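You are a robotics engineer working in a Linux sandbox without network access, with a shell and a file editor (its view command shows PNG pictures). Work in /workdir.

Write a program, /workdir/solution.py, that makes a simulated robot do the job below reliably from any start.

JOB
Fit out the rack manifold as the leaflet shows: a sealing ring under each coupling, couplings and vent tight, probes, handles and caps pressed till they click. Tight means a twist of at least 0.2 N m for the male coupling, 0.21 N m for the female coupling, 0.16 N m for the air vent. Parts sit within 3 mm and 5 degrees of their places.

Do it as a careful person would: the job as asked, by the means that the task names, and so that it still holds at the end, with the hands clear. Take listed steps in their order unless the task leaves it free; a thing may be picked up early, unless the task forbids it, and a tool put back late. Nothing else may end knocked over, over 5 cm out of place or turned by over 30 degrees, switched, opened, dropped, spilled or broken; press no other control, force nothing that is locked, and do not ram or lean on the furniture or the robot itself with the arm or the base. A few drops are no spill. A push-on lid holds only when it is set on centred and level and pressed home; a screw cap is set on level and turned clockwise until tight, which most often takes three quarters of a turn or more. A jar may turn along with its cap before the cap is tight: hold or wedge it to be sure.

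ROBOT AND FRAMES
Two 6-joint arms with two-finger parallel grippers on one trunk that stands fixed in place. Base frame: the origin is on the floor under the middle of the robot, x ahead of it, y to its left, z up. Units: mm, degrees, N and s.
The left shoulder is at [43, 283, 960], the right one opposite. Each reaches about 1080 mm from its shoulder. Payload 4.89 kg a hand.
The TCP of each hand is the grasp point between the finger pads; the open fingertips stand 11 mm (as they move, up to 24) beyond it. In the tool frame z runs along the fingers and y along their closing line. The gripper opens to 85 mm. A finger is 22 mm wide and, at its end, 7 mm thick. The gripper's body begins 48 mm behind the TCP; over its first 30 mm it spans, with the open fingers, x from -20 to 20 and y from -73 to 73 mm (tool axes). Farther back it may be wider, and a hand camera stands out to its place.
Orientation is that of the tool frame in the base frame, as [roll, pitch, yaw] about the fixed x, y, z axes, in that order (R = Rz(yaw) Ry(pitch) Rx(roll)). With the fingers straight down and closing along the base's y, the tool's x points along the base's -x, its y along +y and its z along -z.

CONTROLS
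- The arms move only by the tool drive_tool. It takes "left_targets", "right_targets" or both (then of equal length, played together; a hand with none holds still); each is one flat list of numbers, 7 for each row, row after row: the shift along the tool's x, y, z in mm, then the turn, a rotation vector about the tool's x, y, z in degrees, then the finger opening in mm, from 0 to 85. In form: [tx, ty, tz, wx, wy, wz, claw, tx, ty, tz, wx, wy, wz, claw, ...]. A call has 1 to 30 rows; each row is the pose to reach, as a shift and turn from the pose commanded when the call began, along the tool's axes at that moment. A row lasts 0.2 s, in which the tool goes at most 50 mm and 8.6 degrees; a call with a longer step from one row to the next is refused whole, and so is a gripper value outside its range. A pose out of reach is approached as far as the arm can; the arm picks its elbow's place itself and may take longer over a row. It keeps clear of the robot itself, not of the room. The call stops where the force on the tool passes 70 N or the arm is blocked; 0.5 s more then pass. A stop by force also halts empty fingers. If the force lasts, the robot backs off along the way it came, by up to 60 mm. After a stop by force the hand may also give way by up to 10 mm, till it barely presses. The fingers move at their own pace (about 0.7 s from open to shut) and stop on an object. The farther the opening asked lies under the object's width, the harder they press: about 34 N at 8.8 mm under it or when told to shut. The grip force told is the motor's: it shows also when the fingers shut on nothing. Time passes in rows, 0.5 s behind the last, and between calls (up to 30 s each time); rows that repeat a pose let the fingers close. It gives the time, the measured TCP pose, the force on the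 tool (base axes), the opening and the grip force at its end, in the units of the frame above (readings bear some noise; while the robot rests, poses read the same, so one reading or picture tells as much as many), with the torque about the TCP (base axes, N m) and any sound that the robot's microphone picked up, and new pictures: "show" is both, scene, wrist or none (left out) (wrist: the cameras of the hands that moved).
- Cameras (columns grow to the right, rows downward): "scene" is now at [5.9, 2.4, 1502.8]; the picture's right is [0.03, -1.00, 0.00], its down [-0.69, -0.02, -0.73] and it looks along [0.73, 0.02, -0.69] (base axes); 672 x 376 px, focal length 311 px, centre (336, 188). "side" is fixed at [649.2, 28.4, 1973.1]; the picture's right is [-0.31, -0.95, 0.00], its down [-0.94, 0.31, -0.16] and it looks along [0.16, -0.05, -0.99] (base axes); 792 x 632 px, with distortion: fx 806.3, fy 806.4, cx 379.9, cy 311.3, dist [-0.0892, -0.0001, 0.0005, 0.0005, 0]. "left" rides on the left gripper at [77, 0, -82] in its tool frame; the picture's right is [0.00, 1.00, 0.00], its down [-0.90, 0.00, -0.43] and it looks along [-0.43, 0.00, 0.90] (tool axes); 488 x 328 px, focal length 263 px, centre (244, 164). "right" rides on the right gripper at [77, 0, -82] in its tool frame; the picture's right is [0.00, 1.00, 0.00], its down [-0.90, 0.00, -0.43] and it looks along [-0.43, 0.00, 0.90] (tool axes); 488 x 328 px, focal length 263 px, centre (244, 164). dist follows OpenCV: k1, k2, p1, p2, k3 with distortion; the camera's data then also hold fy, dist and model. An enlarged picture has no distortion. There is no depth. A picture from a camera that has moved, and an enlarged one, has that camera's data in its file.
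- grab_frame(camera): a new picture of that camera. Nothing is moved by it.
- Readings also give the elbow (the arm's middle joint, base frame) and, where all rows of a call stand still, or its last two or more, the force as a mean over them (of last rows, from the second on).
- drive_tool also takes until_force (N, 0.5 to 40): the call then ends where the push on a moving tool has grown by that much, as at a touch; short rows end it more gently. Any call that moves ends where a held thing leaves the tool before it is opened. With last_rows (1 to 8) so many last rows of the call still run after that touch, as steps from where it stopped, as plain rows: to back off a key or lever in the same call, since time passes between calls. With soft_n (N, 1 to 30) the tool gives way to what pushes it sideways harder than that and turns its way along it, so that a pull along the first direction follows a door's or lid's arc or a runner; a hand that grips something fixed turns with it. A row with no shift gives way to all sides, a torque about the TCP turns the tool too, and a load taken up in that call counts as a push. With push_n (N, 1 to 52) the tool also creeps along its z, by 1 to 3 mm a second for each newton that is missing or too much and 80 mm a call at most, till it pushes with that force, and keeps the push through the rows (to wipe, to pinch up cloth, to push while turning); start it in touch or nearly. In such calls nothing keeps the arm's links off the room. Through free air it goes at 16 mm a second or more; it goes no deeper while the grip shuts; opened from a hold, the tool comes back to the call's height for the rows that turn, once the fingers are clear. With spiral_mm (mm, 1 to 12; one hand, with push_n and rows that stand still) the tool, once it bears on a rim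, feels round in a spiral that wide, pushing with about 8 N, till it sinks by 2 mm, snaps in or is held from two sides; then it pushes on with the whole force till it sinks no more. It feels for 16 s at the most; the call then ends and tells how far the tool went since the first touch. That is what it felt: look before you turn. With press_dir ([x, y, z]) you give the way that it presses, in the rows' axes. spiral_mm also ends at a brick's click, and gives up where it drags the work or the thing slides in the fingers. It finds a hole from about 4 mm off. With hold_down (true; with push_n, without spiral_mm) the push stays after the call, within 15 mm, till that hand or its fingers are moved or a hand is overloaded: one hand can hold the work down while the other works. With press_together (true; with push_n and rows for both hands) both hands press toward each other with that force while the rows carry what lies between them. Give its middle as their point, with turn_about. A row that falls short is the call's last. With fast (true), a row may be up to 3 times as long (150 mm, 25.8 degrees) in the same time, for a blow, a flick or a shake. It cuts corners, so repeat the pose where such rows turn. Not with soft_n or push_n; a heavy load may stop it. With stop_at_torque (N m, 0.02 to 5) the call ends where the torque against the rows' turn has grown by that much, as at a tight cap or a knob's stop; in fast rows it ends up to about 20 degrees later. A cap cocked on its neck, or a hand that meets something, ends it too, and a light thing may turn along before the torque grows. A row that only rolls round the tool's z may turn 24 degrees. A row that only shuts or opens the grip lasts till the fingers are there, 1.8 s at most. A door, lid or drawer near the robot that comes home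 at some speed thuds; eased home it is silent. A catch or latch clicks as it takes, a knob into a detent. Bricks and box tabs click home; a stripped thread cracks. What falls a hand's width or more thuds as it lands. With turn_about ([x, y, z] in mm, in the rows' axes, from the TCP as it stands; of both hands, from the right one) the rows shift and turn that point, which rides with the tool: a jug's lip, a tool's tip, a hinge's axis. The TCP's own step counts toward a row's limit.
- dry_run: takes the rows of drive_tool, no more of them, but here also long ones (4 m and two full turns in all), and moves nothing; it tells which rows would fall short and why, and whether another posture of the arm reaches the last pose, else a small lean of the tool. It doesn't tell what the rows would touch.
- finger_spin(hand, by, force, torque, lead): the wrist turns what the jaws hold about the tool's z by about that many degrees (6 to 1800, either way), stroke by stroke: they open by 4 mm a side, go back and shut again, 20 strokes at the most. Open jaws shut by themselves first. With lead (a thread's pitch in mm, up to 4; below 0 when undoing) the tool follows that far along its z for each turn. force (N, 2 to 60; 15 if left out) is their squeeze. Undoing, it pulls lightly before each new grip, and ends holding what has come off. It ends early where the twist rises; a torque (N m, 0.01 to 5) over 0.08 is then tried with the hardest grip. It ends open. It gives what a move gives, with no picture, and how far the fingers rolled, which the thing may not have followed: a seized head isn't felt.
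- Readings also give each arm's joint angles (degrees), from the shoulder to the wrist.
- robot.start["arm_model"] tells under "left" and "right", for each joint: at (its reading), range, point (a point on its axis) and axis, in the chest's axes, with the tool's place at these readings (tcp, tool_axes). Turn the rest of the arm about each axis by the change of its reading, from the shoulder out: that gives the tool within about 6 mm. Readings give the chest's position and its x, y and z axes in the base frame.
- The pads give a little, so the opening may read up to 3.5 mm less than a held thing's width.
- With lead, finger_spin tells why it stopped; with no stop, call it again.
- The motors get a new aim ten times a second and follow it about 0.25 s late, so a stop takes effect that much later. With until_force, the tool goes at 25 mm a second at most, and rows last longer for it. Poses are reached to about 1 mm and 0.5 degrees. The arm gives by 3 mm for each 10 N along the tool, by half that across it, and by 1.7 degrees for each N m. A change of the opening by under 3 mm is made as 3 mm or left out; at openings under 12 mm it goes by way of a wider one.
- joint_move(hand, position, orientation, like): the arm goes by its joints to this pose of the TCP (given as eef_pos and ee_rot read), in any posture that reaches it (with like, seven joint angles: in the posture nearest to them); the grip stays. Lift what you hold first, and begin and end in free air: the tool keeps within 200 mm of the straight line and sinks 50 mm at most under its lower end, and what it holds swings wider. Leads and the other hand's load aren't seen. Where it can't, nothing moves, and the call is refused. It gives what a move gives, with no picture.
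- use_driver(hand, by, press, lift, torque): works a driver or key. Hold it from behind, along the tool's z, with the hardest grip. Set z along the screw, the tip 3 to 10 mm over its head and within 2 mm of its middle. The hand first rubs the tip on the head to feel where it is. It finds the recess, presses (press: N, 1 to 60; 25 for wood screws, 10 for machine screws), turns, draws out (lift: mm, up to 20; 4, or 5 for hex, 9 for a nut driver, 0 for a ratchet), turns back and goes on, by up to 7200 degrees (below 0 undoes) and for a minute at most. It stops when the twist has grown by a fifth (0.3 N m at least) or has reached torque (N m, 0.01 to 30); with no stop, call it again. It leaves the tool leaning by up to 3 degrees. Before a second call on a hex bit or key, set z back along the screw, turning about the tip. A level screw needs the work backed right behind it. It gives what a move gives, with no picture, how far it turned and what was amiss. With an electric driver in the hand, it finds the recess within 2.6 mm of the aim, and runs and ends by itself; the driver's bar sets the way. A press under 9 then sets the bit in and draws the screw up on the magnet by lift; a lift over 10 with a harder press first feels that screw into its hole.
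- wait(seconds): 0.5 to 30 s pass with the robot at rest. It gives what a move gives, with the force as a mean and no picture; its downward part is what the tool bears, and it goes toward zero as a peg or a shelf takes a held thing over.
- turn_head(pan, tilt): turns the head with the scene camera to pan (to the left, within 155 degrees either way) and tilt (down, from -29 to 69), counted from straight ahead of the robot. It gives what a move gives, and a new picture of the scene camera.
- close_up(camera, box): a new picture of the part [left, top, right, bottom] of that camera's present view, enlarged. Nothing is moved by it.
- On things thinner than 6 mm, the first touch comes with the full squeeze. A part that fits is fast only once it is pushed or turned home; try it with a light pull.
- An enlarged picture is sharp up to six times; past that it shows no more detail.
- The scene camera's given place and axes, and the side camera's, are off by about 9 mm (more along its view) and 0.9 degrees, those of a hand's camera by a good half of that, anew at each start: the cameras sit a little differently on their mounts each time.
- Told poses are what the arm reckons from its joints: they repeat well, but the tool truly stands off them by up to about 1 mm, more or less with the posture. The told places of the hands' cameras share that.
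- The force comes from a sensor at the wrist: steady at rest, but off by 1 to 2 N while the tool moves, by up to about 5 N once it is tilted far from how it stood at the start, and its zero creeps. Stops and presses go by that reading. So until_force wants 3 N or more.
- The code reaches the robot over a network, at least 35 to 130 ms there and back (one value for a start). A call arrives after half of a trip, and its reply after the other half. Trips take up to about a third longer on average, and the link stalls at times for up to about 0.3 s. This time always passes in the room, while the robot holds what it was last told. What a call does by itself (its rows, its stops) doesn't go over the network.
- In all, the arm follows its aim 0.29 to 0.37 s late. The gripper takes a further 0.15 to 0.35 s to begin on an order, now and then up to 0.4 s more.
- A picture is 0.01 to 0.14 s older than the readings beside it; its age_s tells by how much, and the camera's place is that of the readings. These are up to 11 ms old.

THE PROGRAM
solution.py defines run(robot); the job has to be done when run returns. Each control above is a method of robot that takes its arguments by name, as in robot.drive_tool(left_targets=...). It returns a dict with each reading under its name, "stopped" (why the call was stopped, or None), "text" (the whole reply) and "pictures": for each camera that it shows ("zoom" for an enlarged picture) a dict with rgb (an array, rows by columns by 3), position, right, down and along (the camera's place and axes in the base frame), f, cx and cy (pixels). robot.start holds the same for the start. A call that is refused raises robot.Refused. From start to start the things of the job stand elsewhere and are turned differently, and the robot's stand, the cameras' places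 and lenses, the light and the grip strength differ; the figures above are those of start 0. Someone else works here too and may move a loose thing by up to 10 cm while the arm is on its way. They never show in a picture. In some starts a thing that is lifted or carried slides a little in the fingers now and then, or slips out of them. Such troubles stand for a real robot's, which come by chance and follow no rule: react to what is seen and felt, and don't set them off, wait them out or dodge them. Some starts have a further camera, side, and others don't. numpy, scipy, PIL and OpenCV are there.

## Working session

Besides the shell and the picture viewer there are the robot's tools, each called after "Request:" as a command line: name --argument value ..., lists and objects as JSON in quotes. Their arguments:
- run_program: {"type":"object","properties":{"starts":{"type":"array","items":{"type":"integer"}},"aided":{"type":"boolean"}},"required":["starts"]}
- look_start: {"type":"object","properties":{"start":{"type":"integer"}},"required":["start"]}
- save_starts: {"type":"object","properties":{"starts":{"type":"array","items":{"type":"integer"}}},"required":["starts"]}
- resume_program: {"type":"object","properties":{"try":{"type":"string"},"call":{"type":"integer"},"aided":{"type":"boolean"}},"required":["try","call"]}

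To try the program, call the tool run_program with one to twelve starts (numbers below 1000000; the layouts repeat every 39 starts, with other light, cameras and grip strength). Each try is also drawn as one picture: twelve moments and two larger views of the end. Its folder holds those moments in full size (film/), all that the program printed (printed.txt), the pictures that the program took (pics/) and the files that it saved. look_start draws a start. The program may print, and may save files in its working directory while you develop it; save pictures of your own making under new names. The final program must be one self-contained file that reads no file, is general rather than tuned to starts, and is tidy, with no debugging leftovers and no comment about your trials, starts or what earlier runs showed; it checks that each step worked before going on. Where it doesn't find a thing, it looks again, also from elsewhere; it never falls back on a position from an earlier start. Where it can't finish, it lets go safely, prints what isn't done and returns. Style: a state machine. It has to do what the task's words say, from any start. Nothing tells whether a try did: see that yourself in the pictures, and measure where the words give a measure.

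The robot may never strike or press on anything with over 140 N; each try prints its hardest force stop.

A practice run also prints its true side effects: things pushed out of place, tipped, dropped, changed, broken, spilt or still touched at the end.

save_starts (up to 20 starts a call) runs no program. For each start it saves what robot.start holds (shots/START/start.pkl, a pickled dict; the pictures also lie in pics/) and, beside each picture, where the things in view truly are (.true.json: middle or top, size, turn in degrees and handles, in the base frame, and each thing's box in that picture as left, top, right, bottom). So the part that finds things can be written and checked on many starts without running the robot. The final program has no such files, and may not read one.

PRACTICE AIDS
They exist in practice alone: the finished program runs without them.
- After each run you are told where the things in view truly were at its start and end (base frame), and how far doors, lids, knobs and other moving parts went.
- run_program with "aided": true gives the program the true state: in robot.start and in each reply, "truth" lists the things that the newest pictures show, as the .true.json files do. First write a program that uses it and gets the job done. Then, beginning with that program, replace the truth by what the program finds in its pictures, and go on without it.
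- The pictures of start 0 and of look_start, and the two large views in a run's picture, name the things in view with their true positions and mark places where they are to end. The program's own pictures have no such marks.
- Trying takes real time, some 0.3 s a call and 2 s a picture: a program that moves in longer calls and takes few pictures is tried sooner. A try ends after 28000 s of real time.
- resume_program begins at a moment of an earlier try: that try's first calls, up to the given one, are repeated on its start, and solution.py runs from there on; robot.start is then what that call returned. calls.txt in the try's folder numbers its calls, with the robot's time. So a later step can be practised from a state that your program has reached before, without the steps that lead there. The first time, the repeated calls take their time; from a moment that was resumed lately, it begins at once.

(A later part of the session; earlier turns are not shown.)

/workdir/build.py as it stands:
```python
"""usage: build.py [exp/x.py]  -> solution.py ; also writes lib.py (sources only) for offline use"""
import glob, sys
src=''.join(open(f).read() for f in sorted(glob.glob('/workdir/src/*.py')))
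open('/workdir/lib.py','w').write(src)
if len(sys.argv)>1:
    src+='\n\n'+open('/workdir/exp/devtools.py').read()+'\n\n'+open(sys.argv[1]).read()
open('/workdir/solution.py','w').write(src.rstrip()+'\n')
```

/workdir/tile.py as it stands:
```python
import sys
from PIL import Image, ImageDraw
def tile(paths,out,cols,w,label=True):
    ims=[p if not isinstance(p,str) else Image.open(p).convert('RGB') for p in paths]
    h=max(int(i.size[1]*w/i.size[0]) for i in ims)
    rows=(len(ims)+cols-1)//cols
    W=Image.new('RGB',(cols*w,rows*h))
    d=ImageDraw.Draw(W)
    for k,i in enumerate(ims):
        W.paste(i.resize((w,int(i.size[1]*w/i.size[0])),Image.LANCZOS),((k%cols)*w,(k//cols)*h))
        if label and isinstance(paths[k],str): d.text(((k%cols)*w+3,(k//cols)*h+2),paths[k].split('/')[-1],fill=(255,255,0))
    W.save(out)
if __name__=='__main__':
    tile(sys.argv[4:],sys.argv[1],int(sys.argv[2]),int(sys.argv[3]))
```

Request:
run_program --starts '[0,5,21]'

```text
start 0: the program ran to its end; ended at 157 s after 127 calls; force stops 0; side effects: none; picture: runs/011_start0/film.png
truly, at the start (base frame, mm): rack manifold middle [790.0, 17.0, 777.0], turned -90.0 degrees; small sealing ring middle [701.0, 271.0, 761.0], turned -84.0 degrees; large sealing ring middle [695.0, 326.0, 761.0], turned -84.0 degrees; small sealing ring middle [763.0, 278.0, 761.0], turned -84.0 degrees; large sealing ring middle [756.0, 333.0, 761.0], turned -84.0 degrees; male coupling middle [915.0, -64.0, 752.0], turned 124.0 degrees; small dust cap middle [615.0, -246.0, 750.0], turned 22.0 degrees; female coupling middle [842.0, -290.0, 764.0], turned -27.0 degrees; large dust cap middle [976.0, -380.0, 747.0], turned 54.0 degrees; temperature probe middle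 [937.0, 214.0, 749.0], turned -119.0 degrees; valve handle middle [940.0, 299.0, 747.0], turned -136.0 degrees; male coupling middle [727.0, -285.0, 762.0], turned 163.0 degrees; small dust cap middle [940.0, -131.0, 750.0], turned 136.0 degrees; female coupling middle [831.0, -204.0, 764.0], turned -111.0 degrees; large dust cap middle [925.0, -236.0, 747.0], turned -154.0 degrees; temperature probe middle [821.0, 268.0, 759.0], turned 171.0 degrees
truly, at the end (base frame, mm): rack manifold middle [790.0, 17.0, 777.0], turned -90.0 degrees; small sealing ring middle [701.0, 271.0, 761.0], turned -84.0 degrees; large sealing ring middle [695.0, 326.0, 761.0], turned -84.0 degrees; small sealing ring middle [763.0, 278.0, 761.0], turned -84.0 degrees; large sealing ring middle [756.0, 333.0, 761.0], turned -84.0 degrees; male coupling middle [915.0, -64.0, 752.0], turned 124.0 degrees; small dust cap middle [615.0, -246.0, 750.0], turned 22.0 degrees; female coupling middle [842.0, -290.0, 764.0], turned -27.0 degrees; large dust cap middle [976.0, -380.0, 747.0], turned 54.0 degrees; temperature probe middle [937.0, 214.0, 749.0], turned -119.0 degrees; valve handle middle [940.0, 299.0, 747.0], turned -136.0 degrees; male coupling middle [727.0, -285.0, 762.0], turned 163.0 degrees; small dust cap middle [940.0, -131.0, 750.0], turned 136.0 degrees; female coupling middle [831.0, -204.0, 764.0], turned -111.0 degrees; large dust cap middle [925.0, -236.0, 747.0], turned -154.0 degrees; temperature probe middle [821.0, 268.0, 759.0], turned 171.0 degrees
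scene [783.94  13.79 740.    -0.     0.   -90.03] 0.4464251087470488
before touch [ -0.34   2.12 -12.11  -0.58  -0.23  -0.12] 20
mount [ -0.34   2.19 -12.26  -0.58  -0.23  -0.12] level 740.166077650497 [790.65  17.75 740.17   0.     0.   -90.17] miss 0.22693753059825844 [-0.8  0.1  0. ]
time 49.9 33.85421657562256
time 73.1 47.96464014053345
before touch [-4.58 -0.03 -8.08 -0.04 -0.5  -0.07] 20
mount [-4.58 -0.07 -7.99 -0.04 -0.5  -0.07] level 740.0660555582017 [791.16  19.63 740.07   0.     0.   -90.41] miss 0.3147309474885612 [1.1 0.  0.4]
time 117.7 78.62002325057983
time 156.9 103.95679545402527

start 5: the program ran to its end; ended at 138 s after 113 calls; force stops 0; side effects: none; picture: runs/011_start5/film.png
truly, at the start (base frame, mm): rack manifold middle [790.0, -33.0, 777.0], turned -90.0 degrees; small sealing ring middle [700.0, 193.0, 761.0], turned -77.0 degrees; large sealing ring middle [688.0, 247.0, 761.0], turned -77.0 degrees; small sealing ring middle [760.0, 207.0, 761.0], turned -77.0 degrees; large sealing ring middle [748.0, 261.0, 761.0], turned -77.0 degrees; male coupling middle [668.0, -81.0, 752.0], turned -4.0 degrees; small dust cap middle [662.0, -212.0, 750.0], turned 44.0 degrees; female coupling middle [925.0, -398.0, 754.0], turned 110.0 degrees; large dust cap middle [802.0, -461.0, 747.0], turned 11.0 degrees; temperature probe middle [986.0, -135.0, 749.0], turned -166.0 degrees; valve handle middle [784.0, 147.0, 747.0], turned -178.0 degrees; male coupling middle [706.0, -257.0, 762.0], turned -111.0 degrees; small dust cap middle [595.0, -306.0, 750.0], turned 43.0 degrees; female coupling middle [850.0, -257.0, 764.0], turned 143.0 degrees; large dust cap middle [914.0, -169.0, 747.0], turned -136.0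 degrees; temperature probe middle [960.0, 105.0, 749.0], turned -103.0 degrees
truly, at the end (base frame, mm): rack manifold middle [790.0, -33.0, 777.0], turned -90.0 degrees; small sealing ring middle [700.0, 193.0, 761.0], turned -77.0 degrees; large sealing ring middle [688.0, 247.0, 761.0], turned -77.0 degrees; small sealing ring middle [760.0, 207.0, 761.0], turned -77.0 degrees; large sealing ring middle [748.0, 261.0, 761.0], turned -77.0 degrees; male coupling middle [668.0, -81.0, 752.0], turned -4.0 degrees; small dust cap middle [662.0, -212.0, 750.0], turned 44.0 degrees; female coupling middle [925.0, -398.0, 754.0], turned 110.0 degrees; large dust cap middle [802.0, -461.0, 747.0], turned 11.0 degrees; temperature probe middle [986.0, -135.0, 749.0], turned -166.0 degrees; valve handle middle [784.0, 147.0, 747.0], turned -178.0 degrees; male coupling middle [706.0, -257.0, 762.0], turned -111.0 degrees; small dust cap middle [595.0, -306.0, 750.0], turned 43.0 degrees; female coupling middle [850.0, -257.0, 764.0], turned 143.0 degrees; large dust cap middle [914.0, -169.0, 747.0], turned -136.0 degrees; temperature probe middle [960.0, 105.0, 749.0], turned -103.0 degrees
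scene [807.5  -38.32 740.     0.     0.   -90.56] 0.4398603457393068
before touch [-1.23 -1.14 -2.45  0.43 -0.08  0.05] 20
mount [-1.23 -1.24 -2.24  0.43 -0.08  0.05] level 739.766037049094 [789.94 -31.9  739.77   0.     0.   -90.05] miss 0.22216345052620942 [-0.3  0.2 -0.4]
time 49.2 33.85940647125244
time 72.2 47.99403715133667
before touch [-2.74  0.36 -1.    0.24 -0.23  0.22] 20
mount [-2.73  0.58 -1.45  0.24 -0.23  0.23] level 740.2660045303829 [792.49 -31.59 740.27   0.     0.   -90.22] miss 0.32849057374199275 [0.  0.1 0.2]
time 114.8 78.26494598388672
time 137.7 93.1337194442749

start 21: the program ran to its end; ended at 126 s after 104 calls; force stops 0; side effects: none; picture: runs/011_start21/film.png
truly, at the start (base frame, mm): rack manifold middle [890.0, 117.0, 777.0], turned -90.0 degrees; small sealing ring middle [787.0, 381.0, 761.0], turned -90.0 degrees; large sealing ring middle [787.0, 436.0, 761.0], turned -90.0 degrees; small sealing ring middle [849.0, 381.0, 761.0], turned -90.0 degrees; large sealing ring middle [849.0, 436.0, 761.0], turned -90.0 degrees; male coupling middle [1026.0, -9.0, 752.0], turned -155.0 degrees; small dust cap middle [741.0, 52.0, 750.0], turned 122.0 degrees; female coupling middle [1015.0, -214.0, 759.0], turned 122.0 degrees; large dust cap middle [936.0, -261.0, 757.0], turned -159.0 degrees; temperature probe middle [1038.0, 360.0, 749.0], turned -91.0 degrees; valve handle middle [745.0, 275.0, 747.0], turned 125.0 degrees; male coupling middle [763.0, 117.0, 752.0], turned 93.0 degrees; small dust cap middle [704.0, -22.0, 750.0], turned 46.0 degrees; female coupling middle [864.0, -304.0, 754.0], turned 54.0 degrees; large dust cap middle [1037.0, -98.0, 747.0], turned 19.0 degrees; temperature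 probe middle [755.0, 199.0, 749.0], turned -53.0 degrees
truly, at the end (base frame, mm): rack manifold middle [890.0, 117.0, 777.0], turned -90.0 degrees; small sealing ring middle [787.0, 381.0, 761.0], turned -90.0 degrees; large sealing ring middle [787.0, 436.0, 761.0], turned -90.0 degrees; small sealing ring middle [849.0, 381.0, 761.0], turned -90.0 degrees; large sealing ring middle [849.0, 436.0, 761.0], turned -90.0 degrees; male coupling middle [1026.0, -9.0, 752.0], turned -155.0 degrees; small dust cap middle [741.0, 52.0, 750.0], turned 122.0 degrees; female coupling middle [1015.0, -214.0, 759.0], turned 122.0 degrees; large dust cap middle [936.0, -261.0, 757.0], turned -159.0 degrees; temperature probe middle [1038.0, 360.0, 749.0], turned -91.0 degrees; valve handle middle [745.0, 275.0, 747.0], turned 125.0 degrees; male coupling middle [763.0, 117.0, 752.0], turned 93.0 degrees; small dust cap middle [704.0, -22.0, 750.0], turned 46.0 degrees; female coupling middle [864.0, -304.0, 754.0], turned 54.0 degrees; large dust cap middle [1037.0, -98.0, 747.0], turned 19.0 degrees; temperature probe middle [755.0, 199.0, 749.0], turned -53.0 degrees
scene [880.68  99.46 740.    -0.     0.   -89.91] 0.43145508150900563
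before touch [-1.07 -4.84 -1.97 -0.25  0.12  0.28] 20
mount [-1.07 -5.03 -1.58 -0.25  0.12  0.29] level 739.5659424146537 [888.77 116.98 739.57  -0.     0.   -90.79] miss 0.38469834063588865 [ 0.  -0.1 -0.6]
time 47.0 33.73154044151306
time 70.1 48.1146605014801
before touch [ 4.07  2.24  4.13 -0.41 -0.01 -0.05] 17
mount [ 4.07  2.24  4.13 -0.41 -0.01 -0.05] level 739.5659424146537 [892.11 116.16 739.57  -0.    -0.   -90.26] miss 0.22912165834949752 [-0.2 -0.1  0.6]
time 103.5 72.64072108268738
time 126.1 86.21609473228455
```

```bash
cd /workdir && wc -l src/*.py exp/*.py dev.py build.py
```

```text
   94 src/a_geometry.py
   65 src/b_kinematics.py
  117 src/c_camera.py
  196 src/d_shapes.py
  216 src/e_fitting.py
   71 src/f_parts.py
  152 src/g_world.py
  267 src/h_arm.py
  117 src/j_survey.py
   28 exp/devtools.py
   53 exp/e1.py
   33 exp/e2.py
   24 exp/e3.py
   47 exp/e4.py
   16 exp/e5.py
   64 dev.py
    7 build.py
 1567 total
```

```bash
cd /workdir && cat src/a_geometry.py src/b_kinematics.py src/c_camera.py
```

```text
import copy
import functools
import itertools
import math
from dataclasses import dataclass, field

import cv2
import numpy as np
from scipy import ndimage
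from scipy.optimize import least_squares
from scipy.spatial import ConvexHull
from scipy.spatial.transform import Rotation

# ---------------------------------------------------------------------------
# Geometry. Poses are 4 x 4 matrices, lengths are in mm, angles in degrees.
# ---------------------------------------------------------------------------

EX, EY, EZ = np.eye(3)


def unit(v):
    v = np.asarray(v, float)
    return v / np.maximum(np.linalg.norm(v, axis=-1, keepdims=True), 1e-12)


def norm(v):
    return np.linalg.norm(v, axis=-1)


def turn(axis, degrees):
    return Rotation.from_rotvec(unit(axis) * math.radians(degrees)).as_matrix()


def pose(position=(0, 0, 0), rotation=None):
    T = np.eye(4)
    T[:3, 3] = position
    if rotation is not None:
        T[:3, :3] = rotation
    return T


def flat_pose(x, y, z, yaw):
    return pose((x, y, z), turn(EZ, yaw))


def inverse(T):
    return pose(-T[:3, :3].T @ T[:3, 3], T[:3, :3].T)


def apply(T, points):
    return np.asarray(points, float) @ T[:3, :3].T + T[:3, 3]


def shifted(T, shift):
    """The pose moved along the base axes."""
    return pose(T[:3, 3] + shift, T[:3, :3])


def twist(vector):
    """A pose from a shift and a rotation vector in degrees."""
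    return pose(vector[:3], Rotation.from_rotvec(np.radians(vector[3:6])).as_matrix())


def untwist(T):
    return np.r_[T[:3, 3], np.degrees(Rotation.from_matrix(T[:3, :3]).as_rotvec())]


def frame(z, y):
    """The rotation with this z axis whose y axis lies nearest to y."""
    z = unit(z)
    x = unit(np.cross(y, z))
    return np.stack([x, np.cross(z, x), z], -1)


def heading(degrees):
    return np.array([math.cos(math.radians(degrees)), math.sin(math.radians(degrees)), 0.0])


def bearing(v):
    return math.degrees(math.atan2(v[1], v[0]))


def angle_between(a, b):
    return math.degrees(math.acos(np.clip(unit(a) @ unit(b), -1, 1)))


def wrap(degrees, period=360.0):
    return (degrees + period / 2) % period - period / 2


def blend(A, B, share):
    step = untwist(inverse(A) @ B)
    return A @ twist(step * share)


# ---------------------------------------------------------------------------
# Arm kinematics
# ---------------------------------------------------------------------------

class Kinematics:
    """Closed-form model of one arm in its elbow-up posture; the left arm mirrors the right."""

    def __init__(self, model, chest):
        point, axis = np.array(model["point"]), np.array(model["axis"])
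        self.mirror = np.array([1.0, -np.sign(point[0, 1]), 1.0])
        self.base = (point[0] + chest) * self.mirror
        self.limits = np.array(model["range"])[[0, 1, 3, 4, 5, 6]]
        across = unit(axis[1])
        in_plane = lambda v: norm(v - (v @ across) * across)
        self.upper = in_plane(point[3] - point[1])
        self.fore = in_plane(point[4] - point[3])
        self.side = abs((point[5] - point[0]) @ across)
        self.wrist_side = abs((point[5] - point[4]) @ across)
        tcp = np.array(model["tcp"])
        self.wrist = abs((tcp - point[5]) @ unit(axis[5]))
        self.hand = abs((tcp - point[5]) @ unit(axis[6]))

    def solve(self, poses):
        """Joint angles, spare reach in mm, and the wrist and elbow points for an array of poses."""
        T = np.asarray(poses)
        x, z = T[..., :3, 0] * self.mirror, T[..., :3, 2] * self.mirror
        centre = T[..., :3, 3] * self.mirror - self.hand * z - self.base
        span = np.maximum(norm(centre[..., :2]), self.side + 1)
        q1 = np.arctan2(centre[..., 1], centre[..., 0]) - np.arcsin(self.side / span)
        out = np.stack([np.cos(q1), np.sin(q1), 0 * q1], -1)
        across = np.cross(EZ, out)
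        q5 = np.arccos(np.clip((z * across).sum(-1), -1, 1))
        link = unit(np.cross(z, across))
        pitch = np.arctan2(-link[..., 2], (link * out).sum(-1))
        knuckle = centre - self.wrist * link
        r, h = (knuckle * out).sum(-1), knuckle[..., 2]
        reach = np.hypot(r, h)
        bend = (reach ** 2 - self.upper ** 2 - self.fore ** 2) / (2 * self.upper * self.fore)
        q3 = np.arccos(np.clip(bend, -1, 1))
        q2 = np.arctan2(r, h) - np.arctan2(self.fore * np.sin(q3), self.upper + self.fore * np.cos(q3))
        q6 = np.arctan2((np.cross(-link, x) * z).sum(-1), -(link * x).sum(-1))
        joints = np.degrees(np.stack([q1, q2, q3, q2 + q3 - pitch, q5, q6], -1))
        elbow = self.upper * (np.sin(q2)[..., None] * out + np.cos(q2)[..., None] * EZ)
        points = np.stack([centre, knuckle, knuckle - self.wrist_side * across, elbow], -2)
        return joints, self.upper + self.fore - reach, (points + self.base) * self.mirror

    def reaches(self, poses, spare=8.0):
        joints, slack, _ = self.solve(poses)
        within = ((joints > self.limits[:, 0] + 4) & (joints < self.limits[:, 1] - 4)).all(-1)
        return within & (slack > spare) & (slack < 560) & (abs(joints[..., 4] - 90) < 68)

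    def forward(self, joints):
        q1, q2, q3, q4, q5, q6 = joints
        out = heading(q1)
        across = np.cross(EZ, out)
        ray = lambda a: math.sin(math.radians(a)) * out + math.cos(math.radians(a)) * EZ
        link = ray(q2 + q3 - q4 + 90)
        z = turn(link, 90 - q5) @ -ray(q2 + q3 - q4)
        x = turn(z, q6) @ -link
        position = (self.base + self.upper * ray(q2) + self.fore * ray(q2 + q3) + self.side * across
                    + self.wrist * link + self.hand * z)
        x, z = x * self.mirror, z * self.mirror
        return pose(position * self.mirror, np.stack([x, np.cross(z, x), z], -1))


# ---------------------------------------------------------------------------
# Pictures
# ---------------------------------------------------------------------------

class View:
    """One picture with its camera; mount is the camera's correction found by calibration."""

    def __init__(self, picture, mount=None, balance=(1.0, 1.0, 1.0)):
        self.rgb, self.balance = np.asarray(picture["rgb"]), np.float32(balance)
        self.gripper = []
        self.told = pose(picture["position"], frame(picture["along"], picture["down"]))
        self.mount = np.eye(4) if mount is None else mount
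        self.f = float(picture["f"])
        self.centre = np.array([picture["cx"], picture["cy"]], float) - 0.5
        self.size = np.array(self.rgb.shape[1::-1])

    @property
    def pose(self):
        return self.told @ self.mount

    @property
    def eye(self):
        return self.pose[:3, 3]

    def project(self, points):
        p = apply(inverse(self.pose), points)
        return p[..., :2] / np.maximum(p[..., 2:], 1.0) * self.f + self.centre

    def rays(self, pixels):
        p = (np.asarray(pixels, float) - self.centre) / self.f
        return unit(np.concatenate([p, np.ones_like(p[..., :1])], -1) @ self.pose[:3, :3].T)

    def on_level(self, pixels, z):
        rays = self.rays(pixels)
        return self.eye + rays * (z - self.eye[2]) / np.minimum(rays[..., 2:], -1e-3)

    def scale(self, point):
        """Pixels per mm at this point."""
        return self.f / max(apply(inverse(self.pose), point)[2], 1.0)

    def shows(self, points, border=0):
        p = self.project(points)
        return ((p >= border) & (p <= self.size - 1 - border)).all(-1)

    def colours(self):
        """Red, green and blue with the cast taken out, in units of the table's brightness."""
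        image = cv2.GaussianBlur(self.rgb.astype(np.float32), (0, 0), 0.7) * self.balance + 10
        r, g, b = np.moveaxis(image[::3, ::3], -1, 0)
        plain = abs(b - g) < 0.1 * (b + g)
        table, tray = plain & (g - r > 0.1 * (g + r)), plain & (abs(g - r) < 0.05 * (g + r))
        level = 125.0
        if table.mean() > 0.04:
            level = np.percentile(g[table], 65)
        elif tray.mean() > 0.2:
            level = 1.8 * np.percentile(g[tray], 50)
        return image / np.float32(np.clip(level, 70, 180))

    def contrasts(self):
        """For each paint an image that is near 1 on that paint and near 0 or below elsewhere."""
        r, g, b = np.moveaxis(self.colours, -1, 0)
        rg, gb = (r - g) / (r + g), (g - b) / (g + b)
        coloured = np.maximum(abs(gb) - 0.06, 0) * 12 + np.maximum(abs(rg) - 0.03, 0) * 10
        return {"red": (rg - 0.6 * gb.clip(0) - 0.05) / 0.5, "blue": (-gb - 0.06) / 0.24,
                "brass": (gb - 0.05 - 2 * np.maximum(rg - 0.2, 0)) / 0.4,
                "orange": np.minimum(rg / 0.19, gb / 0.13) - np.maximum(rg - 0.33, 0) * 10,
                "green": np.minimum((gb - 0.01) / 0.12, -rg / 0.2), "tan": np.minimum(gb / 0.16, (rg + 0.06) / 0.12),
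                "white": np.minimum((r - 0.65) / 0.75, 2 - coloured), "steel": np.minimum((g - 0.45) / 0.5, 1.2 - coloured),
                "black": np.minimum((1.1 - g) / 0.5, np.minimum(1.2 + 10 * rg, 2 - 10 * np.maximum(abs(gb), rg)))}

    def edges(self, paint):
        """The image in which a paint's border falls off, or all colours for one that mirrors its surroundings."""
        if paint == "steel":
            return self.colours
        return self.contrasts[paint].clip(-0.4, 1.3)

    def share(self, paint):
        """How surely each pixel has this paint, from 0 to 1."""
        return ((self.contrasts[paint] - 0.25) * 2).clip(0, 1)


def colour_balance(rgb):
    """The gains that give the table its own hue in this picture."""
    r, g, b = np.moveaxis(np.asarray(rgb, np.float32) + 10, -1, 0)
    table = (g - r > 0.08 * (g + r)) & (abs(b - g) < 0.1 * (b + g)) & (g > 60)
    if table.mean() < 0.02:
        return np.ones(3)
    return np.array([np.clip(0.72 / np.median((r / g)[table]), 0.93, 1.07), 1.0, 0.99 / np.median((b / g)[table])])


def sample(image, pixels):
    """Bilinear lookup at an array of (column, row) places."""
    p = np.asarray(pixels, np.float32)
    grid = p.reshape(-1, p.shape[-2], 2)
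    out = cv2.remap(image, grid, None, cv2.INTER_LINEAR, borderMode=cv2.BORDER_REPLICATE)
    return out.reshape(p.shape[:-1] + image.shape[2:])


def find_edges(image, pixels, normals, reach):
    """How far along each normal the image falls most steeply, and by how much it falls there."""
    step = max(reach / 7.0, 0.7)
    count = int(math.ceil(reach / step))
    along = np.arange(-count - 3, count + 4) * step
    profile = sample(image, pixels[:, None] + normals[:, None] * along[:, None]).astype(np.float32)
    kernel = np.array([0.35, 0.8, 1.0, 0, -1.0, -0.8, -0.35], np.float32) / 2.15
    fall = np.lib.stride_tricks.sliding_window_view(profile, 7, axis=1) @ kernel
    if fall.ndim == 3:
        fall = norm(fall)
    along = along[3:-3]
    best = np.argmax(fall * (1 - 0.5 * (along / along[-1]) ** 2), 1).clip(1, len(along) - 2)
    rows = np.arange(len(best))
    a, b, c = fall[rows, best - 1], fall[rows, best], fall[rows, best + 1]
    fine = np.clip(0.5 * (a - c) / np.minimum(a - 2 * b + c, -1e-6), -1, 1)
    return along[best] + fine * step, b
```

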